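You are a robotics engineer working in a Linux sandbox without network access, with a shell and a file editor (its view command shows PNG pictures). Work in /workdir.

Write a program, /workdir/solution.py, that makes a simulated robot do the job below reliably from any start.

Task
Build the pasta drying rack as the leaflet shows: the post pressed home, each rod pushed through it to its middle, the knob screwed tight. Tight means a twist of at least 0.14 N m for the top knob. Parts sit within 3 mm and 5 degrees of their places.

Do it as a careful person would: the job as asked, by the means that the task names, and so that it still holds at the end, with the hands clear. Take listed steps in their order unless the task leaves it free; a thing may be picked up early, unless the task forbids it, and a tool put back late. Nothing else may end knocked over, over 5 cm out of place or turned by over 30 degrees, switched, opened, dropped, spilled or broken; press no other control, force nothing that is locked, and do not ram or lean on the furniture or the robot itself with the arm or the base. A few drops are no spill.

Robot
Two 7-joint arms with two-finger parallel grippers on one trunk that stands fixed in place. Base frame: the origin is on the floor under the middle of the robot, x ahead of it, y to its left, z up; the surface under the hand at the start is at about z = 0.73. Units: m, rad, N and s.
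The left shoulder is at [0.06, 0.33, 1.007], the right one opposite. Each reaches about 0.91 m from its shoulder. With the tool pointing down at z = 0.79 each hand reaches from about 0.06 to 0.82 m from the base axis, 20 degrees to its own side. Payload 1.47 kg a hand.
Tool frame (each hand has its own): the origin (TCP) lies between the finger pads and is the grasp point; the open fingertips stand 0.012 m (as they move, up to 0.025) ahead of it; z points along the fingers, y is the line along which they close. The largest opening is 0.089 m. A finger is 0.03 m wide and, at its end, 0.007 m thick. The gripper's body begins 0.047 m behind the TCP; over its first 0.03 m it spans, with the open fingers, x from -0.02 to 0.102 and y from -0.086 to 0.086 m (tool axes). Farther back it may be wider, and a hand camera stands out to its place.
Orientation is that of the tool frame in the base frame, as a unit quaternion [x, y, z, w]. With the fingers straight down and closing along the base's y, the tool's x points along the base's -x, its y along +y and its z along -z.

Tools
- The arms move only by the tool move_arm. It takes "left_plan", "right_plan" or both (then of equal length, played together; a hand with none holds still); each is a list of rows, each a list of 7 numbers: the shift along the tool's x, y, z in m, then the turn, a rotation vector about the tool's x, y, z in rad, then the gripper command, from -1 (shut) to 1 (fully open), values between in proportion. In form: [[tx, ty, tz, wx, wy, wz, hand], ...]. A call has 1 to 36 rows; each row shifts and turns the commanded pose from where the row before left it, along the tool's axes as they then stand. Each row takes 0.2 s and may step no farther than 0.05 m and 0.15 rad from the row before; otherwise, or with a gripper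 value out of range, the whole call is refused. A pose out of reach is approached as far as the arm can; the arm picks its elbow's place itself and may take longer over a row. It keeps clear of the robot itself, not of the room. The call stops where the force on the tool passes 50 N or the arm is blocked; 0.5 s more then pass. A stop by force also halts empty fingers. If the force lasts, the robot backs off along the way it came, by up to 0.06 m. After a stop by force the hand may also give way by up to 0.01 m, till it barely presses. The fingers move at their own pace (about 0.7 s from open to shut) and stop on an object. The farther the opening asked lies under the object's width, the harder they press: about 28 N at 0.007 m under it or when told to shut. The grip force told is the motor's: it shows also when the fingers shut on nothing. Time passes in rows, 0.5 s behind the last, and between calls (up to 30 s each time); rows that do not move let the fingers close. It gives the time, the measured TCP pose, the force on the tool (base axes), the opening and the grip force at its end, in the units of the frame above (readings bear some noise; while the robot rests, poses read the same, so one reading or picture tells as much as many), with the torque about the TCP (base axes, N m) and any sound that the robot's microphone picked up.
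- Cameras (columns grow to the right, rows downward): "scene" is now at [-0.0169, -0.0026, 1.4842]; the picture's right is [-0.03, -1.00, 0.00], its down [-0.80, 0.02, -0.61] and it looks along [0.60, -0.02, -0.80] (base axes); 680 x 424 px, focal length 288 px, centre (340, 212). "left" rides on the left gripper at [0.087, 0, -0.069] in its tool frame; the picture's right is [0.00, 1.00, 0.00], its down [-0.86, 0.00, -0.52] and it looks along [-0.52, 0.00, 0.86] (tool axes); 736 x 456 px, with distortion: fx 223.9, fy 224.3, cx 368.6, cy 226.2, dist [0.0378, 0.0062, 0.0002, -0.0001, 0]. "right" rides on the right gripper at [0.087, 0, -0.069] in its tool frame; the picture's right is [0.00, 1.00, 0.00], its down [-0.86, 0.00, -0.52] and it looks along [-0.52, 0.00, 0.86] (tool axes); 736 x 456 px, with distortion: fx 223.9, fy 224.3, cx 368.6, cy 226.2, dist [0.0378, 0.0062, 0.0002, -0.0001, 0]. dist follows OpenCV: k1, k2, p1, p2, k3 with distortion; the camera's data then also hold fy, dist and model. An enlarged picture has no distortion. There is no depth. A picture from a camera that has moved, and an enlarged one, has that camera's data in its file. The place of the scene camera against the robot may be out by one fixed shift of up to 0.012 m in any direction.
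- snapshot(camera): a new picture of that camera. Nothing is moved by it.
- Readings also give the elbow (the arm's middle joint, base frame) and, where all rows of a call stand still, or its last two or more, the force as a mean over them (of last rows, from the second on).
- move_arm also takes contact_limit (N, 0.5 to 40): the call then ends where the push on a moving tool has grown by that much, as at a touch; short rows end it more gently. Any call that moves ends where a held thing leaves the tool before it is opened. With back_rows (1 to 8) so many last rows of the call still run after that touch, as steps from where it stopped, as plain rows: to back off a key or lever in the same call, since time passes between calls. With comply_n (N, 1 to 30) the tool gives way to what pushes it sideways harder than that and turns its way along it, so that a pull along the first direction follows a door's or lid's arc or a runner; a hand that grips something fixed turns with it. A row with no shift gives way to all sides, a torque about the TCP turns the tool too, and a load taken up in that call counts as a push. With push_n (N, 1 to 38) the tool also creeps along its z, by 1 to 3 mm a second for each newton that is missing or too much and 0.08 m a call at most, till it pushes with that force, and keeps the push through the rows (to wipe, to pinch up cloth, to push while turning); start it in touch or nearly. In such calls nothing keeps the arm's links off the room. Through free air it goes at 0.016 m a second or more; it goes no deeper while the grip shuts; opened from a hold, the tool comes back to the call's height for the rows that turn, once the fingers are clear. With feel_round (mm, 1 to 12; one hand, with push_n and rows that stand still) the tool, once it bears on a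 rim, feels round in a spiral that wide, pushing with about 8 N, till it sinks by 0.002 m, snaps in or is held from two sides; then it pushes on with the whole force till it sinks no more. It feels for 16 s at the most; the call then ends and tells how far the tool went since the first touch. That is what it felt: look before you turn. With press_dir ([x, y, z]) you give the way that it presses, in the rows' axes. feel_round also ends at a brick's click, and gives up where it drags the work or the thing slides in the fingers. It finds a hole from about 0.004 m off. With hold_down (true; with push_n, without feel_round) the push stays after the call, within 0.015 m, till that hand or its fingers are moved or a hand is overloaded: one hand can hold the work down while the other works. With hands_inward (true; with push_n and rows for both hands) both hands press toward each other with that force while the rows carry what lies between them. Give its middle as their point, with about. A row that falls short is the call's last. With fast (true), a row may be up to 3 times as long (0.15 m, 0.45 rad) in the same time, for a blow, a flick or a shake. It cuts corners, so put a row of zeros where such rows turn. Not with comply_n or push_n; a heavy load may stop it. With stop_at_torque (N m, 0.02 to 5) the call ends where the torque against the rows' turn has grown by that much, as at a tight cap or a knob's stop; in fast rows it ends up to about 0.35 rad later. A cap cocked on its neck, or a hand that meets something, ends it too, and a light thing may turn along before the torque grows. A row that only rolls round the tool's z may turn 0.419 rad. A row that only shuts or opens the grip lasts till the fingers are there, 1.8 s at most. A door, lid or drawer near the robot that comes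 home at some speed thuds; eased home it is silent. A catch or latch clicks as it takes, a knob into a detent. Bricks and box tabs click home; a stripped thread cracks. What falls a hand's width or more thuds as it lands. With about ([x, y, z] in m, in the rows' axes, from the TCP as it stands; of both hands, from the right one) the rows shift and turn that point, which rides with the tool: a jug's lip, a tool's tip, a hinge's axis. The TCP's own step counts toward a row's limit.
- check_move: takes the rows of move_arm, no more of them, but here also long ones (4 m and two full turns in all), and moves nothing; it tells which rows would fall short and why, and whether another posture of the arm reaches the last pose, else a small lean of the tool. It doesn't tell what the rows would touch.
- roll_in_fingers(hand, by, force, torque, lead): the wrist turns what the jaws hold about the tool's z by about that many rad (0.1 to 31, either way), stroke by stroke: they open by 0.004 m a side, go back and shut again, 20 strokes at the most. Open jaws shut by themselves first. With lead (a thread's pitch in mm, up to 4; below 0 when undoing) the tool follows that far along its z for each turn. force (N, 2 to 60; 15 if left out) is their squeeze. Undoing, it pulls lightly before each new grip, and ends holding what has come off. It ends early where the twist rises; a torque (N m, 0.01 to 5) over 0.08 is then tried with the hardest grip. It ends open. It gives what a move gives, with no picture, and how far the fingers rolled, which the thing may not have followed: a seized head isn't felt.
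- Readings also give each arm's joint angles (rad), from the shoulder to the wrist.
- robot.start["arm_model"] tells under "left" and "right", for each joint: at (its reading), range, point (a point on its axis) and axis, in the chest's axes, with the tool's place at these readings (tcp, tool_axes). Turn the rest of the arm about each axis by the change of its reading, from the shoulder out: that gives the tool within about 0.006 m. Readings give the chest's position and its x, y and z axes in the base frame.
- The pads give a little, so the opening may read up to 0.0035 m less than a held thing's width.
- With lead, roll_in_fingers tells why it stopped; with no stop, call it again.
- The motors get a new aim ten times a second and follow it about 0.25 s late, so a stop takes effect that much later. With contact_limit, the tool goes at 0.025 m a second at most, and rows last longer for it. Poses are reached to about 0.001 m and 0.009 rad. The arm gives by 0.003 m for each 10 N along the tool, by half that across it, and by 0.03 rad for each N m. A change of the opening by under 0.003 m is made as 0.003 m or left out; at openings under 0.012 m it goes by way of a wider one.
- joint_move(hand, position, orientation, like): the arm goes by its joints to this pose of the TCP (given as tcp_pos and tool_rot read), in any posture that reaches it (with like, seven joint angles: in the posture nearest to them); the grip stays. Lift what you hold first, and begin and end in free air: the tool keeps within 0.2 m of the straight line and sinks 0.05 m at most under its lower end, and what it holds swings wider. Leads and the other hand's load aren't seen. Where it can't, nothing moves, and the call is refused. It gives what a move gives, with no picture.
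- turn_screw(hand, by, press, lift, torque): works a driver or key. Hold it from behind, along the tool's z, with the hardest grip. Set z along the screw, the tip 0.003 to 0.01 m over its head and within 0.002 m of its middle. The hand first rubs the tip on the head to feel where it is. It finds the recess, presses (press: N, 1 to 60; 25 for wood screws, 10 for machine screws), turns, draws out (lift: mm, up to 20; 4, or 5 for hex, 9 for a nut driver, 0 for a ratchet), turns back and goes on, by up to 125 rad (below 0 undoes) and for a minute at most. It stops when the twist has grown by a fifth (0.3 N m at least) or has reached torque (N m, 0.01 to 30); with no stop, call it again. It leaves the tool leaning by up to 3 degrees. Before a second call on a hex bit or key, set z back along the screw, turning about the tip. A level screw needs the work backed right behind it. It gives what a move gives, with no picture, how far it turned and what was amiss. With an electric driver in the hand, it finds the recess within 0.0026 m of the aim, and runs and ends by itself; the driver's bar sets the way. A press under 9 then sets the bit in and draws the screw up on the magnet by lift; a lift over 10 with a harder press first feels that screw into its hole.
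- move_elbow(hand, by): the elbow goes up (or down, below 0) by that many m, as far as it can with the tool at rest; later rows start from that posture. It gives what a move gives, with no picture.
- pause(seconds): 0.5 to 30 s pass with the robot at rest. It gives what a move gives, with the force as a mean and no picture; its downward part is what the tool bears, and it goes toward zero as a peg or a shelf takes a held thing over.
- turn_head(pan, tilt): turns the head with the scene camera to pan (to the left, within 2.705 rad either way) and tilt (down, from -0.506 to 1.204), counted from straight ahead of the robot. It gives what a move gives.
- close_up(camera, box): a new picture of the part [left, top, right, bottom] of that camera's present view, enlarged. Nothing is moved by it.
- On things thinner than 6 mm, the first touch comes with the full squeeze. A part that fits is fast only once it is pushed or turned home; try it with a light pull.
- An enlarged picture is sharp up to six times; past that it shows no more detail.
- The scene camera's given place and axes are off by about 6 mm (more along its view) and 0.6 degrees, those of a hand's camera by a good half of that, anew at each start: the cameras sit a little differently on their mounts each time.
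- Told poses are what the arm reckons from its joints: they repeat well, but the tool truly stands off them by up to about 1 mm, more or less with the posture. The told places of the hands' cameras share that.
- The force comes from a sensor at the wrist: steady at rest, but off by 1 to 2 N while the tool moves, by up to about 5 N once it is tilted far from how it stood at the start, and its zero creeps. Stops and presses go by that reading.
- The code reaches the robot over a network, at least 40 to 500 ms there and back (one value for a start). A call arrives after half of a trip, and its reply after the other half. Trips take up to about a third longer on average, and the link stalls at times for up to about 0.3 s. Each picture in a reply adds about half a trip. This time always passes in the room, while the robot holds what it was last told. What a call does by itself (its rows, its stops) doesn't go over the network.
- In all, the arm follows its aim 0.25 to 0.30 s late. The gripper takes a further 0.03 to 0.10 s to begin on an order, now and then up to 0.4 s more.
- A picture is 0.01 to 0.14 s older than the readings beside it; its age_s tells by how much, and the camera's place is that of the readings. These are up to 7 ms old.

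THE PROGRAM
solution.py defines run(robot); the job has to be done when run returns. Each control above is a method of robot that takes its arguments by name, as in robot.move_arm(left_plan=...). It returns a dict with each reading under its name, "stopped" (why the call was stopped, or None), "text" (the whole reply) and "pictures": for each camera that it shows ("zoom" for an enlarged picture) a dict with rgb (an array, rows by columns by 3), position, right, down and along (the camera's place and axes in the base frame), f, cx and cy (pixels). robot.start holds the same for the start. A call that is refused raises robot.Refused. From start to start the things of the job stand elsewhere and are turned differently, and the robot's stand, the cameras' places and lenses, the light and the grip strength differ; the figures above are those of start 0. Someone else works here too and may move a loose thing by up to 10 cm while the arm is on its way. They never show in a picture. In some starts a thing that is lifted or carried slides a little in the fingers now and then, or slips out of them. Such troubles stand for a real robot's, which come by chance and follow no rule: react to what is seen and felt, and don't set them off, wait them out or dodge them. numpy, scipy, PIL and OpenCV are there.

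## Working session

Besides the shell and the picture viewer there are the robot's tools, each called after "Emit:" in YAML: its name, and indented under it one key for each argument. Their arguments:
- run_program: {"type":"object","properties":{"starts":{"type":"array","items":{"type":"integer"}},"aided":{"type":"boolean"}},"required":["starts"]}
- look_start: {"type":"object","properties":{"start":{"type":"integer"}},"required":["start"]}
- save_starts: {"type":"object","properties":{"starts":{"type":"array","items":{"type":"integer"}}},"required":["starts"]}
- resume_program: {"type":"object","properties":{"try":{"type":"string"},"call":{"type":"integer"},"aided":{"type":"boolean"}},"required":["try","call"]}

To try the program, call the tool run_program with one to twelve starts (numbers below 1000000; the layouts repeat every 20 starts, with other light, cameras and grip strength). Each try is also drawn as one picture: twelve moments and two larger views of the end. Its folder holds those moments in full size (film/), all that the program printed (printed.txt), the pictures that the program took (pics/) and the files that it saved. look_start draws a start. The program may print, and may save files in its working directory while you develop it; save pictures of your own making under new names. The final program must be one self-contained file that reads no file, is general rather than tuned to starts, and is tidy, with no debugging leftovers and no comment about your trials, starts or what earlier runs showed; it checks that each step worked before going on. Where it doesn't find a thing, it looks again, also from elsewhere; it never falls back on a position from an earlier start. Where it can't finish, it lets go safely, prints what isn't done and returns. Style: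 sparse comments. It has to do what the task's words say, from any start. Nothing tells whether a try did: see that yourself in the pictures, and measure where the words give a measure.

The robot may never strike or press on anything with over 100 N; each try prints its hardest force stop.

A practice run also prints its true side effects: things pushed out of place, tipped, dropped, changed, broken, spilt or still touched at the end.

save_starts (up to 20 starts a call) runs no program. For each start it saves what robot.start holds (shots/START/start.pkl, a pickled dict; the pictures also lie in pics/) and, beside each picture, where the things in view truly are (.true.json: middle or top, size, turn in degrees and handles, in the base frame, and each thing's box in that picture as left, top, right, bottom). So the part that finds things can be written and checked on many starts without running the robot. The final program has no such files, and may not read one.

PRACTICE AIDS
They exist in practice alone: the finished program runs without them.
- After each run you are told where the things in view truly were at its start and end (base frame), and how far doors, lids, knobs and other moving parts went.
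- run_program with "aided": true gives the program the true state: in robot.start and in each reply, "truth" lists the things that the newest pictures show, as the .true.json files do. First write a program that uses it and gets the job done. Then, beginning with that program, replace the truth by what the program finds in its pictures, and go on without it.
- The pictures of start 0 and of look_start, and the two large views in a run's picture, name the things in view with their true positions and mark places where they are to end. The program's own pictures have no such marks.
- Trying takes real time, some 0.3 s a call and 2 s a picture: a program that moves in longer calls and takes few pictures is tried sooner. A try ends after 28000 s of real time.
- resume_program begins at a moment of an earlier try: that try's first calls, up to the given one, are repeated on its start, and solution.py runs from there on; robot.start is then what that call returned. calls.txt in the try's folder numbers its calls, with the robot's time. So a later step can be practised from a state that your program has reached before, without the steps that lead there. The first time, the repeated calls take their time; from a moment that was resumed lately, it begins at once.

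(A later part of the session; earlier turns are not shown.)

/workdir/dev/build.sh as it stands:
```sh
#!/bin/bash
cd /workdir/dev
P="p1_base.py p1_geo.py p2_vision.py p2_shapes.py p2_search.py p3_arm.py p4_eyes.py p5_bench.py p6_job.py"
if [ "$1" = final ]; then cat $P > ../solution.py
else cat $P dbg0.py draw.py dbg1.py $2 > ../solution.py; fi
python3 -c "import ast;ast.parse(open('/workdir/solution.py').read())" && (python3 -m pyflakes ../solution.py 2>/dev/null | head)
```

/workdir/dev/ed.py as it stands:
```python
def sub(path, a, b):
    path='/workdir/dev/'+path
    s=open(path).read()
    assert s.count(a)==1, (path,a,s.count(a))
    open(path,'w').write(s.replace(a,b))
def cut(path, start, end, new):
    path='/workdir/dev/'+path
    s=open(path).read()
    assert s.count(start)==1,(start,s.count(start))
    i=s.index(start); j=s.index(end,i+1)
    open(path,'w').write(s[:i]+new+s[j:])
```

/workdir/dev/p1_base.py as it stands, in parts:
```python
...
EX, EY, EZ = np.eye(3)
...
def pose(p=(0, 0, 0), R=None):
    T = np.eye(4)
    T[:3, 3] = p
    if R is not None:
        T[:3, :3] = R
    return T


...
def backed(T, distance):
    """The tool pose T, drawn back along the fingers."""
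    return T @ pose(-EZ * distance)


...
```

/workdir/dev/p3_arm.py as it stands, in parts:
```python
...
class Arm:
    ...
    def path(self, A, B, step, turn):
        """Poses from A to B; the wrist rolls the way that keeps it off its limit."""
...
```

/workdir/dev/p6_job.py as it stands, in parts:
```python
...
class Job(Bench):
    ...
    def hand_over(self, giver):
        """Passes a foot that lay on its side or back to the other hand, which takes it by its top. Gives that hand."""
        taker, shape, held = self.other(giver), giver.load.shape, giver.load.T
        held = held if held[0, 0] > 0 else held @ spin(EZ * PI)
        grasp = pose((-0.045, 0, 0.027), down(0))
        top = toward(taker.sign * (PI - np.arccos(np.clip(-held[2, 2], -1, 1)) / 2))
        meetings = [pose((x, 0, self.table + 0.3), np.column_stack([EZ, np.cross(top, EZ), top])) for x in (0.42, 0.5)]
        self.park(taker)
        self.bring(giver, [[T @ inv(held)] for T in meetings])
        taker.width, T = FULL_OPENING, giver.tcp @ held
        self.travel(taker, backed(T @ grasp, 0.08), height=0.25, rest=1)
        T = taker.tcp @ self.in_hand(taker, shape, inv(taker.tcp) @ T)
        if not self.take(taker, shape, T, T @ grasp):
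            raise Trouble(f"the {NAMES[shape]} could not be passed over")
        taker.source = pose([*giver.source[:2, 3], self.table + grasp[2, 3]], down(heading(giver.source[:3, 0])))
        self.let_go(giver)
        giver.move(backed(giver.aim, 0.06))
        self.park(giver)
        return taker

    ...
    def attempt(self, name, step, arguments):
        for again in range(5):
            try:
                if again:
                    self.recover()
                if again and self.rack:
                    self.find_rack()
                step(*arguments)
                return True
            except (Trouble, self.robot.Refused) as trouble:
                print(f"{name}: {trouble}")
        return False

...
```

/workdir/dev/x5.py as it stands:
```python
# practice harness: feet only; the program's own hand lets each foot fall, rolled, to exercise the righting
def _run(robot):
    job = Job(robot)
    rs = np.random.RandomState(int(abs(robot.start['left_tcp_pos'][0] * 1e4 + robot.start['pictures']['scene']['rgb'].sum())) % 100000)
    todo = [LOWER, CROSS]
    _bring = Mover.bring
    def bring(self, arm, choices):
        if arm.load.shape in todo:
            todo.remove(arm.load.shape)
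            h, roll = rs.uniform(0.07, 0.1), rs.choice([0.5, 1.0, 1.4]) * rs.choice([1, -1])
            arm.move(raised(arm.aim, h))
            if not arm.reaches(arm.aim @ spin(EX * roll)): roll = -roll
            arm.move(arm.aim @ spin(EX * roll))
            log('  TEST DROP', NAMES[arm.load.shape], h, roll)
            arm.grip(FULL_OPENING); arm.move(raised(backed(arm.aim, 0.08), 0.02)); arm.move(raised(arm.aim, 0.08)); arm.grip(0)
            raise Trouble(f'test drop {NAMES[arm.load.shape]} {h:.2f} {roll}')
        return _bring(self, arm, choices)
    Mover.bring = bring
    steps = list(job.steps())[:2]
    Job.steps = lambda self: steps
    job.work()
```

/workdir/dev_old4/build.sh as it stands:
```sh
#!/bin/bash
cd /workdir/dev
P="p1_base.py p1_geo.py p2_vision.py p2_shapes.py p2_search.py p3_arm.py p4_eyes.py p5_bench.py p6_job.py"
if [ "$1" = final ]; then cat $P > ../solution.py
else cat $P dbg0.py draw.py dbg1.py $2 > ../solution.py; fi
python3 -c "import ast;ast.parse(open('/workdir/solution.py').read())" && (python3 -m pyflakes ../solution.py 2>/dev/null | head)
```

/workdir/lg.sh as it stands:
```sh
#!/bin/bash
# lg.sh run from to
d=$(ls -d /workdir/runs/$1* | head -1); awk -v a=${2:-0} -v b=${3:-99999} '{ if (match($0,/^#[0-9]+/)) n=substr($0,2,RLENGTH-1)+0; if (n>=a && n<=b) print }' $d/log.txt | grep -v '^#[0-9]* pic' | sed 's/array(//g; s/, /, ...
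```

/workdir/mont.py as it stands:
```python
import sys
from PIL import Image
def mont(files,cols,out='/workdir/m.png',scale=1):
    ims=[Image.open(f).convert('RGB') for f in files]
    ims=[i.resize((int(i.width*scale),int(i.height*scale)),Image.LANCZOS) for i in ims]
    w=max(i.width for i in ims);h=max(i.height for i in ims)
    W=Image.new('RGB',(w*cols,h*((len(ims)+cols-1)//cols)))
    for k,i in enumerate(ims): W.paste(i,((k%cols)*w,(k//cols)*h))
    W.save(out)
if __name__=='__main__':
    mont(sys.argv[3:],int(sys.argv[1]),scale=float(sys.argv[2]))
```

```bash
cd /workdir; for s in 21 39 26 27 30 32; do echo == $s; grep -E "TEST|examine|held \[|TROUBLE|in hand|mate end|take |choice|left the tool" runs/024_start$s/log.txt | cut -c1-130| sed 's/array(//g; s/, /,/g; s/  */ /g' | grep -v examine; done
```

```text
== 21
 take True [471.6 -14.56 752.39 134.94 118.46 0.61]
 d003 take [[0.97],[0.95]]
 held [ 44.99 2.39 28.32 179.58 0.35 0.01]
 TEST DROP lower foot 0.09895072434178455 -1.4
 take True [ 403.83 117.74 772.2 -177.53 -15.73 -0.62]
 d006 take [[0.93],[0.86]]
 held [-44.28 -14.79 19.76 -89.92 -0.38 -0.06]
#54 t=75.7 L n=35 p=[0.3969,0.0399,1.0737] F=[0.8,-0.5,-0.8] T=[-0.03,-0.02,-0.01] op=0.0/22.6 q=[0.8,-0.6,-0.2,2.8,-0
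 TROUBLE in travel the left hand fell short by 0.036 m (stopped in row 28 (left hand): the held thing left the tool; the commande
 take True [ 521.75 -121.24 756.12 163.6 -39.28 -4.36]
 d009 take [[0.96],[0.84]]
 held [-45.19 0.91 -0.49 -0.16 0.59 179.79]
#78 t=102.7 R n=36 p=[0.5214,-0.1215,0.8827] F=[-0.2,-0.1,-0.7] T=[-0.01,-0.01,0.01] op=0.0/22.0 q=[0.8,0.4,-0.3,1.8,-
 TROUBLE in travel the right hand fell short by 0.250 m (stopped in row 7 (right hand): the held thing left the tool; the command
 take True [ 525.52 -133.09 761.95 175.76 -30.14 7.97]
 d012 take [[0.94],[0.95]]
 held [ -46.41 -1.8 -2.98 -0.06 0.35 -179.77]
 in hand [-5.22 4.44 -8.22 0.07 -0.32 0.09]
 take True [424.32 18.71 979.68 69.16 -68.84 69.82]
 d014 take [[0.95]]
 in hand [ 0.04 0.68 1.16 -0.31 0.02 -0.04]
 choice 1 of 2
 take True [ 470.2 -401.29 760.96 -167.44 -54. -1.64]
 d016 take [[0.96],[0.96]]
 held [ 44.56 -0.05 26.94 -179.82 -0.23 -0.03]
 TEST DROP cross foot 0.07459612275540521 0.5
 take True [ 518.56 -314. 780.98 -175.63 -34.68 0.35]
 d018 take [[0.95],[0.93]]
 held [-44.33 14.8 20.09 89.93 0.02 -0.15]
#203 t=255.4 R n=32 p=[0.518,-0.3139,0.8588] F=[0.0,0.6,-0.6] T=[-0.08,0.0,0.01] op=0.0/22.6 q=[1.9,-0.4,-1.8,2.2,-0.5
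 TROUBLE in travel the right hand fell short by 0.397 m (stopped in row 5 (right hand): the held thing left the tool; the command
 take True [ 518.75 -312.85 781.01 -175.53 -34.32 0.34]
 d020 take [[0.95],[0.93]]
 held [-44.29 14.21 18.5 90.04 0.11 -0.47]
 TROUBLE in travel the left hand found no way
 take True [ 519.67 -311.29 781.01 -175.58 -34.42 0.23]
 d022 take [[0.95],[0.94]]
 held [-46.02 15.02 20.15 89.72 -0.21 -0.06]
 TROUBLE in travel the left hand found no way
 take True [ 514.11 -313.26 781.13 -175.58 -34.45 0.3 ]
 d024 take [[0.95],[0.92]]
 held [-44.32 14.27 19.33 90.03 -0.01 -0.08]
 TROUBLE in travel the left hand found no way
== 39
 take True [ 604.97 15.15 755.25 -134.27 118.97 -0.49]
 d003 take [[0.96],[0.96]]
 held [ 44.92 0.93 28.68 0.03 179.96 0. ]
 TEST DROP lower foot 0.09038134485626663 1.4
 take True [ 414.52 -168.77 759.9 171.32 -15.72 0.8 ]
 d006 take [[0.96],[0.95]]
 held [ 44.51 -0.19 27.84 -0. 179.81 0.45]
 in hand [2.78 4.47 0.46 1.15 0.86 0.44]
 take True [ 608.54 -388.88 765.23 -165.54 59.98 1.69]
 d008 take [[0.96],[0.96]]
 held [ 44.01 -0.07 26.76 0.86 179.91 -0.02]
 TEST DROP cross foot 0.09124330413014539 1.4
 take True [ 659.73 -539.11 757.07 -174.7 43.16 0.01]
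 d011 take [[0.94],[0.9]]
 held [ -44.7 -0.3 -2.28 0.03 0.07 -179.79]
 in hand [-2.84 1.34 -0.79 -0.03 -0.96 -0.35]
 take True [419.97 24.68 981.85 68.59 -68.32 69.65]
 d013 take [[0.89]]
 in hand [-0.12 -0.18 0.43 0.43 0.26 -0.14]
 mate end [ 1.18 -1.38 1.3 -0.04 -0.13 0.32]
== 26
 choice 1 of 8
 take True [566.83 10.23 759.36 132.65 121.21 0.12]
 d003 take [[0.97],[0.75]]
 held [ 45.65 1.12 25.83 -179.94 0.67 0.24]
 TEST DROP lower foot 0.09922023488659576 -0.5
 take True [579.97 4.46 759.45 142.32 109.73 0.45]
 d006 take [[0.97],[0.96]]
 held [ 44.43 0.87 26.56 -179.65 -0.05 -0.59]
 in hand [ 0.54 -1.54 -0.84 0.51 0.21 0.26]
 take True [ 422.95 -366.06 759.98 -168.87 -0.46 0.52]
 d008 take [[0.9],[0.96]]
 held [ 44.26 -0.32 26.1 180. 0.42 -0.02]
 TEST DROP cross foot 0.09077557165877395 1.4
 take True [ 532.46 -441.83 755.77 159.45 83.47 -0.42]
 d010 take [[0.91],[0.89]]
 held [-46.18 1. -3.71 0.01 -0.3 0.18]
 in hand [ 0.36 -1.42 -2.36 0.54 -0.1 -0.43]
 take True [419.55 25.03 985.12 69.84 -69.34 70.21]
 d012 take [[0.95]]
 in hand [ 0.37 -1.7 1.07 -0.13 0.24 0.39]
 mate end [ 0.5 -1.35 2.49 -0.37 -0.35 -0.22]
== 27
 take True [ 518.04 -46.3 757.49 -127.48 125.81 1.11]
 d003 take [[0.97],[0.94]]
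 held [ 45.91 0.19 26.6 0.09 -179.75 -0.07]
 TEST DROP lower foot 0.09021416088073936 0.5
 take True [ 530.66 -50.67 757.01 -130.73 122.09 0.43]
 d006 take [[0.97],[0.93]]
 held [ 45.13 0.47 28.06 0.09 -179.84 -0.43]
 in hand [-3.5 0.02 1.14 1.02 -0.24 -0.15]
 take True [ 470.24 -420.05 764.6 179.84 -0.12 -0.24]
 d008 take [[0.97],[0.96]]
 held [ 45.06 -2.34 27.03 -179.81 0.42 0.12]
#113 t=144.6 R n=2 p=[0.47,-0.4212,0.8417] F=[-0.4,0.2,0.0] T=[-0.03,-0.06,-0.01] op=0.0113/3.5 q=[1.5,-0.4,-1.7,2.4,-
 TEST DROP cross foot 0.07723750977400604 -1.0
 take True [ 468.3 -421.73 764.79 179.86 -1.7 -0.13]
 d010 take [[0.96],[0.96]]
 held [ 46.08 0.48 26.99 179.98 -0.28 -0.23]
 in hand [-3.97 0.13 -1.77 -0.06 1.44 -0.29]
 mate end [ 0.57 0.65 0.61 0.05 0.1 -0.15]
== 30
 take True [ 617.24 -19.95 750.21 -131.38 122.21 -0.34]
 d005 take [[0.97],[0.83]]
 held [ 46.36 0.85 30.34 0.01 179.92 0.11]
 TEST DROP lower foot 0.08905009585456963 1.4
 take True [ 519.97 -155.06 750.68 154.75 -91.77 1.01]
 d009 take [[0.95],[0.95]]
 held [-45.69 0.79 -0.22 0.13 -0.35 179.9 ]
 in hand [ 3.25 -1.91 -8.05 -0.16 -0.27 -0.18]
 take True [419.24 18.23 987.88 68.91 -68.9 69.33]
 d011 take [[0.91]]
 in hand [-2.52 0.07 -1.89 -0.2 2.26 0.12]
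 choice 1 of 2
 take True [ 600.06 -399.57 764.36 179.98 -0.31 0.04]
 d015 take [[0.97],[0.96]]
 held [ 44.21 -1.29 27.31 -179.9 0.23 -0.14]
 TEST DROP cross foot 0.08723487656309403 0.5
 take False [ 601.24 -376.24 764.49 179.94 -4.39 -0.04]
 d019 bad_take [[0.97],[0.96]]
 take True [ 691.06 -380.66 764.61 4.4 179.86 -0.4 ]
 d020 take [[0.97],[0.96]]
 held [ 45.15 -0.74 26.76 179.79 0.27 0.13]
 in hand [-2.03 -0.86 0.41 0.05 -0.32 0.28]
 mate end [0.79 1.51 0.22 0.02 0.29 0.01]
== 32
 take True [ 640.09 -9.15 751.92 -124.1 129.57 -1.51]
 d003 take [[0.97],[0.95]]
 held [ 46.39 1.39 29.11 0.06 -179.81 0.18]
 TEST DROP lower foot 0.07118239268746963 1.0
 take True [ 663.16 -93.3 752.01 -138.49 -113.98 0.69]
 d007 take [[0.96],[0.82]]
 held [ 44.47 -0.8 28.15 -179.57 0.3 -0.11]
 in hand [-1.7 -2.49 -0.39 -0.09 -0.06 0.19]
 choice 1 of 2
 take True [ 636.23 -431.93 764.87 -177.05 32.01 -0.06]
 d009 take [[0.96],[0.95]]
 held [ 43.96 2.24 28.94 -0.16 179.97 -0.43]
 TEST DROP cross foot 0.09477674361517302 -1.4
 take True [ 747.03 -423.66 773.65 -144.32 61.5 1.76]
 d011 take [[0.89],[0.87]]
 held [-44.29 -0.44 -2.89 -0.17 -0.59 179.65]
 in hand [-0.4 1.34 -1.38 -0.7 -0.47 0.37]
 take True [422.04 26.08 985.14 68.62 -68.7 68.46]
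 d013 take [[0.85]]
 in hand [-0.18 -0.32 0.82 -0.29 0.27 0.07]
 mate end [ 2.15 -1.47 1.78 0.04 0.15 0.28]
```

View /workdir/runs/024_start21/film.png

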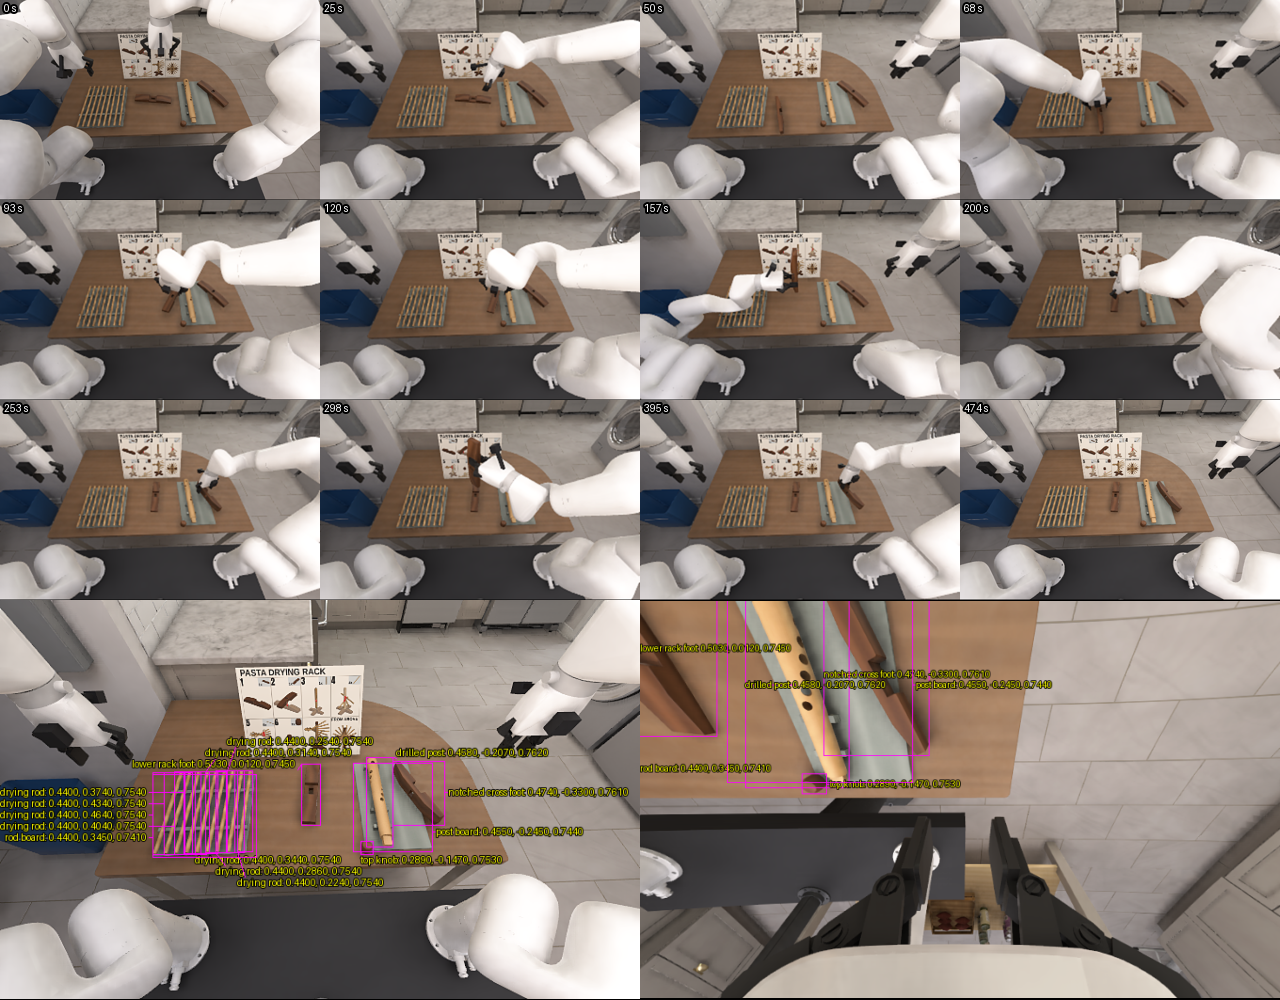

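```bash
cd /workdir; ./lg.sh 024_start21 218 240 330; ./lg.sh 024_start21 48 56 200
```

```text
 recognise cross foot hand [ 0.477 -0.3292 0.7607] axis [-0.38 0.93 0.03] share 0.95
 examine cross foot ([ 482.67,-343.1 , 760.32, -87.4 , -16.73, 17.79]),[ 0.477 ,-0.3292, 0.7607]))
#219 check ok 2
#220 t=270.9 R n=5 p=[0.5204,-0.3155,0.849] F=[-0.1,-0.2,-0.6] T=[0.02,-0.03,0.02] op=0.0884/0.1 q=[1.9,-0.6,-1.8,2.2,-0.7,1.0,0.1] ey=-0.47 
#222 t=274.5 R n=4 contact_limit=6 p=[0.5187,-0.3141,0.779] F=[0.2,0.1,-0.2] T=[-0.02,0.02,0.01] op=0.0884/0.1 q=[2.1,-0.7,-2.0,2.2,-0.8,0.8,0.2] ey=-0.48 
#223 t=276.4 R n=1 p=[0.5186,-0.3139,0.7792] F=[0.11,0.12,-0.09] T=[-0.01,-0.01,0.0] op=0.0299/27.2 q=[2.1,-0.7,-2.0,2.2,-0.8,0.8,0.2] ey=-0.48 
 take True [ 518.75 -312.85 781.01 -175.53 -34.32 0.34]
 d020 take [[0.95],[0.93]]
 held [-44.29 14.21 18.5 90.04 0.11 -0.47]
#224 check ok 6
#225 t=283.5 R n=32 p=[0.3994,-0.0029,1.0715] F=[0.4,0.0,-2.1] T=[0.05,-0.04,0.03] op=0.0299/27.7 q=[0.7,-0.0,0.1,2.9,-0.0,-1.3,0.0] ey=-0.30 
#226 t=284.5 R n=2 p=[0.3963,-0.0026,1.0743] F=[0.5,0.1,-2.4] T=[0.07,-0.07,0.02] op=0.0299/27.7 q=[0.7,-0.0,0.1,2.9,-0.0,-1.2,0.0] ey=-0.30 
#227 check left hand would fall short: row 3 (row 3: joint 2,5 at its end (1 is at the shoulder); short by 0.008 m and 0.035 rad; another posture of the arm reaches the last pose) 3
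#228 check left hand would fall short: row 3 (row 3: joint 2,5 at its end (1 is at the shoulder); short by 0.008 m and 0.035 rad; another posture of the arm reaches the last pose) 3
#229 t=288.9 joint_move L n=0 p=[0.3897,0.4502,1.0498] F=[0.2,0.4,-0.2] T=[-0.05,0.04,0.0] op=0.0884/0.0 q=[-2.2,0.8,2.3,2.2,-0.6,1.6,0.2] ey=0.51 
#230 check left hand would fall short: row 2,3 (row 2: the arm would meet the robot's body; short by 0.048 m and 0.209 rad; another posture of the arm reaches the last pose) 3
 TROUBLE in travel the left hand found no way
#231 t=290.1 pause L n=0 seconds=0.5 p=[0.3898,0.4499,1.0499] F=[0.56,0.36,-0.22] T=[-0.06,0.06,0.01] op=0.0884/0.2 q=[-2.2,0.8,2.3,2.2,-0.6,1.6,0.2] ey=0.51 
#231 t=290.1 pause R n=0 seconds=0.5 p=[0.3965,-0.0026,1.0743] F=[0.18,0.21,-2.15] T=[0.05,-0.04,0.0] op=0.0299/27.9 q=[0.7,-0.0,0.1,2.9,-0.0,-1.2,0.0] ey=-0.30 
#232 t=294.7 joint_move L n=0 p=[0.3901,0.4503,1.0499] F=[0.5,0.4,-0.5] T=[-0.06,0.07,0.01] op=0.0884/0.0 q=[0.8,-0.7,-0.8,2.2,-0.5,1.5,0.2] ey=0.48 
#233 t=295.8 pause L n=0 seconds=0.5 p=[0.3901,0.4502,1.0501] F=[0.61,0.45,-0.33] T=[-0.1,0.09,0.01] op=0.0884/0.0 q=[0.8,-0.7,-0.8,2.2,-0.5,1.5,0.2] ey=0.48 
#233 t=295.8 pause R n=0 seconds=0.5 p=[0.3965,-0.0027,1.0743] F=[0.29,0.06,-2.09] T=[0.04,-0.04,-0.01] op=0.0299/27.9 q=[0.7,-0.0,0.1,2.9,-0.0,-1.2,0.0] ey=-0.30 
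#234 t=298.4 R n=5 contact_limit=10 p=[0.397,-0.0038,1.1247] F=[0.1,0.1,-2.5] T=[0.09,-0.09,-0.01] op=0.0299/27.5 q=[0.7,-0.3,0.1,2.8,-0.1,-1.0,0.0] ey=-0.34 
#235 check ok 5
#236 t=324.6 R n=20 contact_limit=10 p=[0.5188,-0.3128,0.8198] F=[0.0,0.0,-1.7] T=[0.03,-0.08,0.01] op=0.0299/28.0 q=[2.0,-0.5,-2.0,2.2,-0.6,0.8,0.1] ey=-0.45 
#237 t=327.5 R n=13 contact_limit=4 p=[0.5197,-0.3123,0.7796] F=[0.6,0.3,-1.4] T=[-0.02,0.0,0.02] op=0.0299/27.6 q=[2.1,-0.6,-2.1,2.2,-0.7,0.8,0.2] ey=-0.46 ['stopped in row 12 (right hand): touch']
#238 t=328.5 R n=1 p=[0.5196,-0.3124,0.7795] F=[0.08,0.1,-0.25] T=[-0.06,0.03,0.01] op=0.0372/0.0 q=[2.1,-0.6,-2.1,2.2,-0.7,0.8,0.2] ey=-0.46 
#239 t=329.5 R n=2 p=[0.519,-0.3141,0.8394] F=[0.3,-0.3,-0.6] T=[0.02,0.05,0.0] op=0.0372/0.1 q=[2.0,-0.5,-1.9,2.2,-0.6,0.9,0.1] ey=-0.45 
#240 check ok 2
#48 check ok 2
#49 t=64.6 L n=5 p=[0.4035,0.1174,0.8404] F=[0.1,-0.2,-0.4] T=[0.03,0.0,-0.01] op=0.0889/0.1 q=[0.9,-0.0,-0.3,2.4,-0.1,0.7,0.8] ey=0.30 
#51 t=68.1 L n=4 contact_limit=6 p=[0.4032,0.1186,0.7714] F=[-0.1,0.2,-0.3] T=[-0.02,-0.02,0.0] op=0.0889/0.0 q=[0.8,0.2,-0.3,2.5,0.0,0.5,0.7] ey=0.26 
#52 t=69.5 L n=1 p=[0.403,0.118,0.7722] F=[0.12,-0.1,0.29] T=[-0.05,-0.06,-0.01] op=0.0299/27.3 q=[0.8,0.2,-0.3,2.5,0.0,0.5,0.7] ey=0.26 
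 take True [ 403.83 117.74 772.2 -177.53 -15.73 -0.62]
 d006 take [[0.93],[0.86]]
 held [-44.28 -14.79 19.76 -89.92 -0.38 -0.06]
#53 check ok 6
#54 t=75.7 L n=35 p=[0.3969,0.0399,1.0737] F=[0.8,-0.5,-0.8] T=[-0.03,-0.02,-0.01] op=0.0/22.6 q=[0.8,-0.6,-0.2,2.8,-0.4,-0.2,0.5] ey=0.43 ['heard: thud','stopped in row 28 (left hand): the held thing
 TROUBLE in travel the left hand fell short by 0.036 m (stopped in row 28 (left hand): the held thing left the tool; the commanded pose is now the measured one)
#55 t=76.7 pause L n=0 seconds=0.5 p=[0.397,0.04,1.0736] F=[0.85,-0.46,-0.77] T=[-0.02,-0.02,0.01] op=0.0/23.0 q=[0.8,-0.6,-0.2,2.8,-0.4,-0.2,0.5] ey=0.43 
#55 t=76.7 pause R n=0 seconds=0.5 p=[0.3899,-0.4499,1.0499] F=[-0.01,0.03,0.03] T=[-0.05,0.0,0.01] op=0.02/0.0 q=[0.8,-0.7,-0.8,2.2,-0.5,1.5,0.2] ey=-0.48 
#56 t=77.7 L n=1 p=[0.397,0.04,1.0737] F=[0.86,-0.46,-0.79] T=[-0.03,-0.02,-0.01] op=0.02/0.1 q=[0.8,-0.6,-0.2,2.8,-0.4,-0.2,0.5] ey=0.43 
```

```bash
cd /workdir; python3 - <<'E'
import sys; sys.path.insert(0,'dev')
from ed import *
sub('p6_job.py','''        meetings = [pose((x, 0, self.table + 0.3), np.column_stack([EZ, np.cross(top, EZ), top])) for x in (0.42, 0.5)]
''','''        meeting = pose((0.42 - 0.2 * top[0], 0, self.table + 0.26), np.column_stack([EZ, np.cross(top, EZ), top]))
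''')
sub('p6_job.py','[[T @ inv(held)] for T in meetings]','[[meeting @ inv(held)]]')
sub('p6_job.py','backed(T @ grasp, 0.08), height=0.25, rest=1)','backed(T @ grasp, 0.08), height=0.2, rest=1)')
sub('p6_job.py','for again in range(5):','for again in range(7):')
sub('x5.py','rs.choice([0.5, 1.0, 1.4])','rs.choice([0.8, 1.2, 1.4])')
E
dev/build.sh dev x5.py; ./lg.sh 024_start30 108 150 220 | grep -v check | head -50
```

```text
#109 t=179.4 R n=13 p=[0.4989,-0.0795,0.8448] F=[0.2,-0.2,0.0] T=[0.02,0.02,-0.01] op=0.0888/0.0 q=[2.7,-0.3,-2.2,2.3,-0.5,0.5,0.3] ey=-0.34 
#113 t=183.3 R n=11 p=[0.4604,0.0121,0.8651] F=[0.1,-0.4,0.3] T=[0.07,0.02,0.02] op=0.0888/0.1 q=[3.1,-0.6,-2.0,2.0,-1.2,1.3,2.2] ey=-0.30 
 choice 1 of 2
#116 t=186.4 R n=9 p=[0.541,-0.0321,0.8484] F=[0.1,0.0,0.1] T=[0.0,0.0,0.0] op=0.0888/0.0 q=[2.7,-1.0,-1.9,1.7,-0.9,1.2,2.1] ey=-0.40 
#119 t=191.8 R n=17 p=[0.3907,-0.4493,1.0496] F=[-0.1,0.0,0.4] T=[0.0,-0.02,-0.01] op=0.0888/0.2 q=[1.4,-1.4,-0.8,2.1,-1.0,2.0,0.6] ey=-0.61 
#120 t=194.2 joint_move R n=0 p=[0.3899,-0.4502,1.0497] F=[-0.5,0.0,0.0] T=[0.01,-0.08,0.0] op=0.0888/0.1 q=[0.8,-0.7,-0.8,2.2,-0.5,1.5,0.2] ey=-0.48 
 calib [549.2 -49.09 730.06 0. -0.06 -5.14] {'left': [-0.8 , 2.45, 2.03, 0.07,-0.16,-0.29]),'right': [-1.47, 2.71,-5.91,-0.21,-0.15, 0.17]),'scene': [ 3.79,-9.32,-7.63,-0.9 , 0.24,-0.05])}
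 calib [0.97,0.96,0.96,0.97,0.97,0.97,0.96,0.96,0.96,0.97,0.97]
== step 1 fit the cross foot after call 121 cpu 18 wall 215
 recognise cross foot far [ 0.6463 -0.4049 0.7529] axis [ 0. -0. 1.] share 0.96
 recognise cross foot far [ 0.6228 -0.4589 0.7592] axis [0.6 0.78 0.2 ] share 0.27
 d013
 recognise cross foot far [ 0.6463 -0.4049 0.7528] axis [ 0. -0. 1.] share 0.96
 recognise cross foot far [ 0.6281 -0.4593 0.7569] axis [-0.55 -0.81 0.2 ] share 0.29
 d014
#129 t=202.3 R n=7 p=[0.5706,-0.4063,0.9235] F=[-0.2,-0.5,0.1] T=[0.07,-0.03,0.02] op=0.0888/0.2 q=[1.5,-0.3,-1.6,2.2,-0.5,0.6,0.2] ey=-0.43 
 recognise cross foot hand [ 0.6452 -0.3998 0.7522] axis [0. 0. 1.] share 0.97
 examine cross foot ([ 645.14,-399.89, 737.19, -0.2 , 0.1 , -0.18]),[ 0.6452,-0.3998, 0.7522]))
#133 t=205.5 R n=4 p=[0.6009,-0.401,0.8341] F=[0.2,-0.4,0.1] T=[0.05,0.02,-0.01] op=0.0888/0.1 q=[2.2,-0.7,-2.2,1.9,-0.7,1.0,0.3] ey=-0.47 
#135 t=209.4 R n=4 contact_limit=6 p=[0.6008,-0.4001,0.7645] F=[-0.2,-0.3,0.3] T=[0.04,-0.04,0.01] op=0.0888/0.2 q=[2.2,-0.8,-2.3,1.9,-0.8,0.9,0.4] ey=-0.49 
#136 t=211.2 R n=1 p=[0.6008,-0.4007,0.7646] F=[-0.25,0.05,0.35] T=[0.06,-0.2,0.01] op=0.046/27.9 q=[2.2,-0.8,-2.3,1.9,-0.8,0.9,0.4] ey=-0.48 
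 take True [ 600.06 -399.57 764.36 179.98 -0.31 0.04]
 d015 take [[0.97],[0.96]]
 held [ 44.21 -1.29 27.31 -179.9 0.23 -0.14]
#137 t=212.5 R n=3 p=[0.5999,-0.4005,0.8522] F=[0.1,-0.2,-1.8] T=[0.04,0.08,-0.01] op=0.046/27.5 q=[2.1,-0.6,-2.1,1.9,-0.6,1.0,0.3] ey=-0.47 
#139 t=214.5 R n=4 p=[0.6007,-0.4006,0.852] F=[0.1,-0.1,-1.7] T=[-0.01,0.07,0.0] op=0.046/27.4 q=[1.9,-0.9,-2.0,1.8,-0.4,1.1,-0.0] ey=-0.54 
 TEST DROP cross foot 0.08723487656309403 0.5
#140 t=215.8 R n=1 p=[0.6011,-0.4004,0.8526] F=[-0.3,0.14,-0.17] T=[-0.05,-0.07,-0.04] op=0.0888/0.1 q=[1.9,-0.9,-2.0,1.8,-0.4,1.1,-0.0] ey=-0.54 
#141 t=217.2 R n=3 p=[0.6003,-0.4381,0.9421] F=[-0.6,-0.4,-0.6] T=[0.09,-0.08,-0.06] op=0.0888/0.1 q=[1.9,-0.8,-1.9,1.6,-0.3,1.3,-0.0] ey=-0.53 
#142 t=218.3 R n=2 p=[0.6003,-0.4379,1.0221] F=[-0.2,0.5,-0.1] T=[-0.06,-0.04,-0.03] op=0.0888/0.0 q=[1.9,-0.7,-1.8,1.4,-0.2,1.5,-0.0] ey=-0.51 
#143 t=219.8 R n=1 p=[0.6005,-0.4384,1.0224] F=[-0.12,-0.16,0.06] T=[0.02,-0.05,-0.03] op=0.0/22.8 q=[1.9,-0.8,-1.9,1.4,-0.2,1.5,-0.0] ey=-0.51 
#144 t=221.1 pause L n=0 seconds=0.5 p=[0.3899,0.4496,1.0494] F=[-0.08,0.08,-0.38] T=[0.01,-0.01,0.0] op=0.0888/0.1 q=[0.8,-0.8,-0.8,2.2,-0.5,1.5,0.2] ey=0.49 
#144 t=221.1 pause R n=0 seconds=0.5 p=[0.6005,-0.4384,1.0224] F=[-0.14,-0.15,0.08] T=[0.02,-0.03,-0.02] op=0.0/22.2 q=[1.9,-0.8,-1.9,1.4,-0.2,1.5,-0.0] ey=-0.51 
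#145 t=222.3 pause L n=0 seconds=0.5 p=[0.3899,0.4496,1.0494] F=[-0.08,0.1,-0.39] T=[-0.01,0.0,0.0] op=0.0888/0.1 q=[0.8,-0.8,-0.8,2.2,-0.5,1.5,0.2] ey=0.49 
#145 t=222.3 pause R n=0 seconds=0.5 p=[0.6005,-0.4384,1.0224] F=[-0.12,-0.14,0.08] T=[-0.01,-0.02,-0.01] op=0.0/22.9 q=[1.9,-0.8,-1.9,1.4,-0.2,1.5,-0.0] ey=-0.51 
#146 t=223.6 R n=1 p=[0.6005,-0.4384,1.0224] F=[-0.13,-0.14,0.08] T=[0.03,-0.02,-0.01] op=0.02/0.1 q=[1.9,-0.8,-1.9,1.4,-0.2,1.5,-0.0] ey=-0.51 
#147 t=224.8 R n=2 p=[0.5997,-0.4666,1.0749] F=[0.0,-0.3,0.1] T=[0.04,0.01,-0.01] op=0.02/0.1 q=[2.0,-0.8,-1.9,1.2,-0.2,1.7,-0.0] ey=-0.51 
#149 t=227.0 R n=6 p=[0.3904,-0.4491,1.0493] F=[0.1,0.0,0.3] T=[0.02,0.03,-0.01] op=0.02/0.0 q=[0.7,-0.7,-0.8,2.2,-0.4,1.5,0.1] ey=-0.45 
 find rack [549.14 -49. 729.97 -0. -0.05 -5.16]
 d016 rack [[0.97]]
```

Emit:
run_program:
  starts: [21,33,37,38]
  aided: true

```text
start 21: the program ran to its end; ended at 199 s after 156 calls; force stops 0; side effects: none; picture: runs/025_start21/film.png
truly, at the start (base frame, m): lower rack foot middle [0.477, 0.029, 0.745], turned -97.0 degrees; notched cross foot middle [0.507, -0.374, 0.751], turned -54.0 degrees; drying rod middle [0.44, 0.464, 0.754], turned 0.0 degrees; drying rod middle [0.44, 0.434, 0.754], turned 0.0 degrees; drying rod middle [0.44, 0.404, 0.754], turned 0.0 degrees; drying rod middle [0.44, 0.374, 0.754], turned 0.0 degrees; drying rod middle [0.44, 0.344, 0.754], turned 0.0 degrees; drying rod middle [0.44, 0.314, 0.754], turned 0.0 degrees; drying rod middle [0.44, 0.286, 0.754], turned 0.0 degrees; drying rod middle [0.44, 0.254, 0.754], turned 0.0 degrees; drying rod middle [0.44, 0.224, 0.754], turned 0.0 degrees; drilled post middle [0.458, -0.207, 0.762], turned -90.0 degrees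; top knob middle [0.289, -0.147, 0.753], turned -89.0 degrees; rod board middle [0.44, 0.345, 0.741], turned -90.0 degrees; pasta rack leaflet middle [0.77, 0.035, 0.863], turned -90.0 degrees; post board middle [0.455, -0.245, 0.744], turned -90.0 degrees
truly, at the end (base frame, m): lower rack foot middle [0.487, 0.018, 0.745], turned 175.0 degrees; notched cross foot middle [0.487, 0.019, 0.745], turned -4.0 degrees; drying rod middle [0.44, 0.464, 0.754], turned 0.0 degrees; drying rod middle [0.44, 0.434, 0.754], turned 0.0 degrees; drying rod middle [0.44, 0.404, 0.754], turned 0.0 degrees; drying rod middle [0.44, 0.374, 0.754], turned 0.0 degrees; drying rod middle [0.44, 0.344, 0.754], turned 0.0 degrees; drying rod middle [0.44, 0.314, 0.754], turned 0.0 degrees; drying rod middle [0.44, 0.286, 0.754], turned 0.0 degrees; drying rod middle [0.44, 0.254, 0.754], turned 0.0 degrees; drying rod middle [0.44, 0.224, 0.754], turned 0.0 degrees; drilled post middle [0.458, -0.207, 0.762], turned -90.0 degrees; top knob middle [0.289, -0.147, 0.753], turned -89.0 degrees; post board middle [0.455, -0.245, 0.744], turned -90.0 degrees; pasta rack leaflet middle [0.77, 0.035, 0.863], turned -90.0 degrees; rod board middle [0.44, 0.345, 0.741], turned -90.0 degrees
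lay the lower foot: test drop lower foot 0.08 -1.2
fit the cross foot: test drop cross foot 0.09 -0.8
the rack is built

start 33: the program ran to its end; ended at 562 s after 276 calls; force stops 0; side effects: none; picture: runs/025_start33/film.png
truly, at the start (base frame, m): lower rack foot middle [0.693, -0.042, 0.745], turned -89.0 degrees; notched cross foot middle [0.708, -0.476, 0.751], turned -73.0 degrees; drying rod middle [0.64, 0.364, 0.754], turned 0.0 degrees; drying rod middle [0.64, 0.334, 0.754], turned 0.0 degrees; drying rod middle [0.64, 0.304, 0.754], turned 0.0 degrees; drying rod middle [0.64, 0.274, 0.754], turned 0.0 degrees; drying rod middle [0.64, 0.244, 0.754], turned 0.0 degrees; drying rod middle [0.64, 0.214, 0.754], turned 0.0 degrees; drying rod middle [0.64, 0.186, 0.754], turned 0.0 degrees; drying rod middle [0.64, 0.154, 0.754], turned 0.0 degrees; drying rod middle [0.64, 0.124, 0.754], turned 0.0 degrees; drilled post middle [0.647, -0.315, 0.762], turned -91.0 degrees; top knob middle [0.492, -0.441, 0.753], turned 142.0 degrees; rod board middle [0.64, 0.245, 0.741], turned -90.0 degrees; post board middle [0.643, -0.353, 0.744], turned -91.0 degrees
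truly, at the end (base frame, m): lower rack foot middle [0.607, -0.076, 0.745], turned 176.0 degrees; notched cross foot middle [0.607, -0.076, 0.745], turned -4.0 degrees; drying rod middle [0.64, 0.364, 0.754], turned 0.0 degrees; drying rod middle [0.64, 0.334, 0.754], turned 0.0 degrees; drying rod middle [0.64, 0.304, 0.754], turned 0.0 degrees; drying rod middle [0.64, 0.274, 0.754], turned 0.0 degrees; drying rod middle [0.64, 0.244, 0.754], turned 0.0 degrees; drying rod middle [0.64, 0.214, 0.754], turned 0.0 degrees; drying rod middle [0.64, 0.186, 0.754], turned 0.0 degrees; drying rod middle [0.64, 0.154, 0.754], turned 0.0 degrees; drying rod middle [0.64, 0.124, 0.754], turned 0.0 degrees; drilled post middle [0.647, -0.315, 0.762], turned -91.0 degrees; top knob middle [0.492, -0.441, 0.753], turned 142.0 degrees; post board middle [0.643, -0.353, 0.744], turned -91.0 degrees; rod board middle [0.64, 0.245, 0.741], turned -90.0 degrees; pasta rack leaflet middle [1.013, -0.035, 0.863], turned -95.0 degrees
lay the lower foot: test drop lower foot 0.08 1.4
lay the lower foot: the lower foot has slipped
lay the lower foot: the lower foot has slipped
fit the cross foot: test drop cross foot 0.09 -1.4
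the rack is built

start 37: the program ran to its end; ended at 340 s after 198 calls; force stops 0; side effects: none; picture: runs/025_start37/film.png
truly, at the start (base frame, m): lower rack foot middle [0.56, -0.045, 0.745], turned -101.0 degrees; notched cross foot middle [0.595, -0.4, 0.753], turned -90.0 degrees; drying rod middle [0.54, 0.364, 0.754], turned 0.0 degrees; drying rod middle [0.54, 0.334, 0.754], turned 0.0 degrees; drying rod middle [0.54, 0.304, 0.754], turned 0.0 degrees; drying rod middle [0.54, 0.274, 0.754], turned 0.0 degrees; drying rod middle [0.54, 0.244, 0.754], turned 0.0 degrees; drying rod middle [0.54, 0.214, 0.754], turned 0.0 degrees; drying rod middle [0.54, 0.186, 0.754], turned 0.0 degrees; drying rod middle [0.54, 0.154, 0.754], turned 0.0 degrees; drying rod middle [0.54, 0.124, 0.754], turned 0.0 degrees; drilled post middle [0.558, -0.307, 0.762], turned -90.0 degrees; top knob middle [0.488, -0.483, 0.745], turned 154.0 degrees; rod board middle [0.54, 0.245, 0.741], turned -90.0 degrees; post board middle [0.555, -0.345, 0.744], turned -90.0 degrees
truly, at the end (base frame, m): lower rack foot middle [0.513, -0.057, 0.745], turned -6.0 degrees; notched cross foot middle [0.513, -0.057, 0.745], turned 174.0 degrees; drying rod middle [0.54, 0.364, 0.754], turned 0.0 degrees; drying rod middle [0.54, 0.334, 0.754], turned 0.0 degrees; drying rod middle [0.54, 0.304, 0.754], turned 0.0 degrees; drying rod middle [0.54, 0.274, 0.754], turned 0.0 degrees; drying rod middle [0.54, 0.244, 0.754], turned 0.0 degrees; drying rod middle [0.54, 0.214, 0.754], turned 0.0 degrees; drying rod middle [0.54, 0.186, 0.754], turned 0.0 degrees; drying rod middle [0.54, 0.154, 0.754], turned 0.0 degrees; drying rod middle [0.54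, 0.124, 0.754], turned 0.0 degrees; drilled post middle [0.558, -0.307, 0.762], turned -90.0 degrees; top knob middle [0.479, -0.473, 0.745], turned 176.0 degrees; rod board middle [0.54, 0.245, 0.741], turned -90.0 degrees; post board middle [0.555, -0.345, 0.744], turned -90.0 degrees; pasta rack leaflet middle [0.87, -0.065, 0.863], turned -90.0 degrees
lay the lower foot: test drop lower foot 0.09 -0.8
lay the lower foot: the right hand fell short by 0.084 m (stopped in row 14 (right hand): the held thing left the tool; the commanded pose is now the measured one)
fit the cross foot: test drop cross foot 0.09 1.4
the rack is built

start 38: the program ran to its end; ended at 664 s after 353 calls; force stops 0; side effects: none; picture: runs/025_start38/film.png
truly, at the start (base frame, m): lower rack foot middle [0.573, -0.083, 0.745], turned -89.0 degrees; notched cross foot middle [0.484, -0.529, 0.745], turned 86.0 degrees; drying rod middle [0.54, 0.314, 0.754], turned 0.0 degrees; drying rod middle [0.54, 0.284, 0.754], turned 0.0 degrees; drying rod middle [0.54, 0.254, 0.754], turned 0.0 degrees; drying rod middle [0.54, 0.224, 0.754], turned 0.0 degrees; drying rod middle [0.54, 0.194, 0.754], turned 0.0 degrees; drying rod middle [0.54, 0.164, 0.754], turned 0.0 degrees; drying rod middle [0.54, 0.136, 0.754], turned 0.0 degrees; drying rod middle [0.54, 0.104, 0.754], turned 0.0 degrees; drying rod middle [0.54, 0.074, 0.754], turned 0.0 degrees; drilled post middle [0.558, -0.357, 0.762], turned -90.0 degrees; top knob middle [0.432, -0.417, 0.753], turned 143.0 degrees; rod board middle [0.54, 0.195, 0.741], turned -90.0 degrees; post board middle [0.555, -0.395, 0.744], turned -90.0 degrees
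truly, at the end (base frame, m): lower rack foot middle [0.497, -0.111, 0.745], turned 175.0 degrees; notched cross foot middle [0.497, -0.111, 0.745], turned 175.0 degrees; drying rod middle [0.54, 0.314, 0.754], turned 0.0 degrees; drying rod middle [0.54, 0.284, 0.754], turned 0.0 degrees; drying rod middle [0.54, 0.254, 0.754], turned 0.0 degrees; drying rod middle [0.54, 0.224, 0.754], turned 0.0 degrees; drying rod middle [0.54, 0.194, 0.754], turned 0.0 degrees; drying rod middle [0.54, 0.164, 0.754], turned 0.0 degrees; drying rod middle [0.54, 0.136, 0.754], turned 0.0 degrees; drying rod middle [0.54, 0.104, 0.754], turned 0.0 degrees; drying rod middle [0.54, 0.074, 0.754], turned 0.0 degrees; drilled post middle [0.557, -0.358, 0.762], turned -89.0 degrees; top knob middle [0.431, -0.42, 0.753], turned 144.0 degrees; rod board middle [0.54, 0.195, 0.741], turned -90.0 degrees; post board middle [0.554, -0.396, 0.744], turned -90.0 degrees; pasta rack leaflet middle [0.87, -0.115, 0.863], turned -90.0 degrees
lay the lower foot: test drop lower foot 0.09 1.2
lay the lower foot: the lower foot has slipped
lay the lower foot: the lower foot has slipped
lay the lower foot: the lower foot has slipped
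lay the lower foot: the lower foot has slipped
fit the cross foot: test drop cross foot 0.09 -1.2
the rack is built
```

```bash
cd /workdir; for s in 33 38 37 21; do echo == $s; grep -E "TEST|held \[|TROUBLE|in hand|mate end|take |inhand|in_hand|left the tool" runs/025_start$s/log.txt | cut -c1-130| sed 's/array(//g; s/, /,/g; s/  */ /g' | grep -v "_take\|[0-9] take"; done; python3 mont.py 3 0.6 $(ls runs/025_start33/*bad_in_hand* runs/025_start38/*bad_in_hand*)
```

```text
== 33
 take True [ 696.06 6.53 752.37 -127.85 126.16 -0.95]
 held [ 44.19 -1.21 28.74 -0.08 180. 0.34]
 TEST DROP lower foot 0.08378080299680635 1.4
 take True [ 543.88 -76.43 766.1 -107.74 -143.73 1.59]
 held [-44.75 15.91 20.1 89.99 -0. -0.04]
 TROUBLE in in_hand the lower foot has slipped
 d008 bad_in_hand [[0.46]]
 take True [630.34 -85.49 766.01 106.07 140.74 6.2 ]
 held [-45.08 15.63 20.35 90.02 -0.02 0.21]
 TROUBLE in in_hand the lower foot has slipped
 d013 bad_in_hand [[0.36]]
 take True [ 632.13 -85.85 766.21 -106.94 -143.65 2.83]
 held [-45.03 15.12 20.19 89.83 -0.14 0.16]
 in hand [-5.51 -5.78 -8.88 0.3 0.66 -0.66]
 d017 inhand [[0.95]]
 take True [543.2 8.06 939.99 101.47 -42.52 100.64]
 in hand [-2.07 1.12 0.28 0.37 -0.46 -0.79]
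 d019 inhand [[0.81]]
 take True [ 665.71 -491.77 760.35 -172.77 -26.4 -1.7 ]
 held [ 45.78 -1.75 27.21 -179.89 0.33 -0.41]
 TEST DROP cross foot 0.09230879705737735 -1.4
 take True [ 662.57 -540.49 755.84 -175.72 -34.44 0.08]
 held [ 45.53 -0.38 27.33 179.98 -0.05 -0.28]
 in hand [-0.19 -0.53 0.09 -1.06 0.18 -0.12]
 d023 inhand [[0.95]]
 mate end [ 0.95 0.91 2.35 -0.44 0.06 -0.25]
== 38
 take True [ 571.45 -39.09 750.62 127.76 -126.78 0.12]
 held [ 44.42 0.88 30.73 -0.06 -179.94 0.18]
 TEST DROP lower foot 0.0938999828985988 1.2
 take True [ 515.52 -55.07 763.67 -95.11 -150.4 5.81]
 held [-44.78 14.7 20.6 90.34 -0.16 -0.45]
 TROUBLE in in_hand the lower foot has slipped
 d007 bad_in_hand [[0.41]]
 take True [425.24 -89.61 765.34 94.83 150.16 5.73]
 held [-44.64 15.1 20.04 90.19 0.27 0.08]
 TROUBLE in in_hand the lower foot has slipped
 d011 bad_in_hand [[0.32]]
 take True [ 427.19 -88.23 764.06 -95.32 -152.31 2.57]
 held [-44.29 16.1 18.5 89.9 0.13 -0.53]
 TROUBLE in in_hand the lower foot has slipped
 d015 bad_in_hand [[0.44]]
 take True [429.76 -87.46 764.8 93.51 149.49 8.03]
 held [-44.78 15. 19.73 90.09 -0.04 -0.08]
 TROUBLE in in_hand the lower foot has slipped
 d019 bad_in_hand [[0.38]]
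 take True [433.84 -85.45 765.73 93.62 152.01 3.91]
 held [-45.72 15.15 20.73 89.96 -0.23 0.24]
 in hand [-3.29 -5.33 5.04 3.72 -0.96 1.11]
 d023 inhand [[0.69]]
 take True [533.28 15.97 941.53 102.43 -37.43 103.54]
 in hand [-1.23 -1.05 -0.02 -1.23 0.87 -0.51]
 d025 inhand [[0.93]]
 take True [ 439.48 -525.84 756.22 179.03 -6.82 0.12]
 held [ 43.5 3.29 32.28 -0.9 179.74 -0.8 ]
 TEST DROP cross foot 0.09117011426164263 -1.2
 take True [ 424.81 -598.81 773.09 -4.61 179.74 -2.66]
 held [ -43.52 13.79 19.78 -0.28 -127.57 126.86]
 in hand [-0.85 -1.28 -2.59 -0.91 0.14 -0.09]
 d029 inhand [[0.89]]
 take True [545.36 17.2 944.38 100.47 -42.57 100.27]
 in hand [ 0.66 0.02 1. 0.62 -0.06 0.13]
 d031 inhand [[0.96]]
 mate end [ 0.72 -1.43 0.25 -0.11 0.48 0.23]
== 37
 take True [ 553.6 -89.96 760.55 -139.04 -114.29 -0.81]
 held [ 45.95 0.86 27.55 179.96 0.06 0.18]
 TEST DROP lower foot 0.08827441779426788 -0.8
 take True [ 610.64 -13.3 761.19 -122.92 131.42 0.19]
 held [ 45.58 0.37 28.23 -0.41 179.97 -0.46]
#55 t=97.0 R n=26 p=[0.5374,-0.0317,0.8461] F=[0.4,0.1,-0.1] T=[-0.03,0.06,0.0] op=0.0/16.7 q=[0.8,0.5,-0.3,1.8,0.2,0
 TROUBLE in travel the right hand fell short by 0.084 m (stopped in row 14 (right hand): the held thing left the tool; the comman
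 take True [ 559.52 -27. 760.58 -153.37 93.77 -0.86]
 held [ 45.37 -0.95 26.93 0.07 179.99 0.64]
 in hand [ 0.28 2.93 0.04 0.23 -0.23 0.37]
 d010 inhand [[0.89]]
 take True [ 550.06 -399.62 764.43 179.91 -0.28 -0.11]
 held [ 44.92 -1.48 26.72 -179.86 0.08 -0.11]
 TEST DROP cross foot 0.09443385821227446 1.4
 take True [ 666.93 -471.24 760.31 -169.39 -10.47 1.24]
 held [-45.43 -1.52 -1.81 0.18 -0.05 -0.39]
 in hand [-6.01 1.79 3.5 -0.27 3.22 0.23]
 d014 inhand [[0.81]]
 take True [423.8 32.23 939.66 71.4 -71.7 67.19]
 in hand [-0.08 -0.96 0.92 0.47 0.82 0.29]
 d016 inhand [[0.9]]
 mate end [ 1.27 -1.27 0.11 -0.05 -0.07 -0.09]
== 21
 take True [471.5 -14.58 752.41 134.84 118.38 0.83]
 held [ 44.16 1.39 28.74 179.86 0.48 0.29]
 TEST DROP lower foot 0.08026244377544671 -1.2
 take True [492.73 -35.44 752.67 133.88 119.8 0.53]
 held [ 44.04 1.66 28.16 179.83 0.3 0.25]
 in hand [-0.56 1.15 -0.7 0.37 0.15 -0.24]
 d007 inhand [[0.91]]
 take True [ 470.22 -401.04 760.84 -167.5 -53.98 -1.72]
 held [ 44.34 0.41 26.95 -179.74 0.07 -0.1 ]
 TEST DROP cross foot 0.09403185002278577 -0.8
 take True [ 506.74 -452.2 760. -160.29 -76.29 -1.57]
 held [ 45.04 1.15 26.33 179.86 -0.12 0.14]
 in hand [-0.32 0.49 0.12 -0.28 0.1 -0.42]
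 d011 inhand [[0.94]]
 mate end [ 1.56 0.5 2.16 0.16 0.32 -0.04]
```

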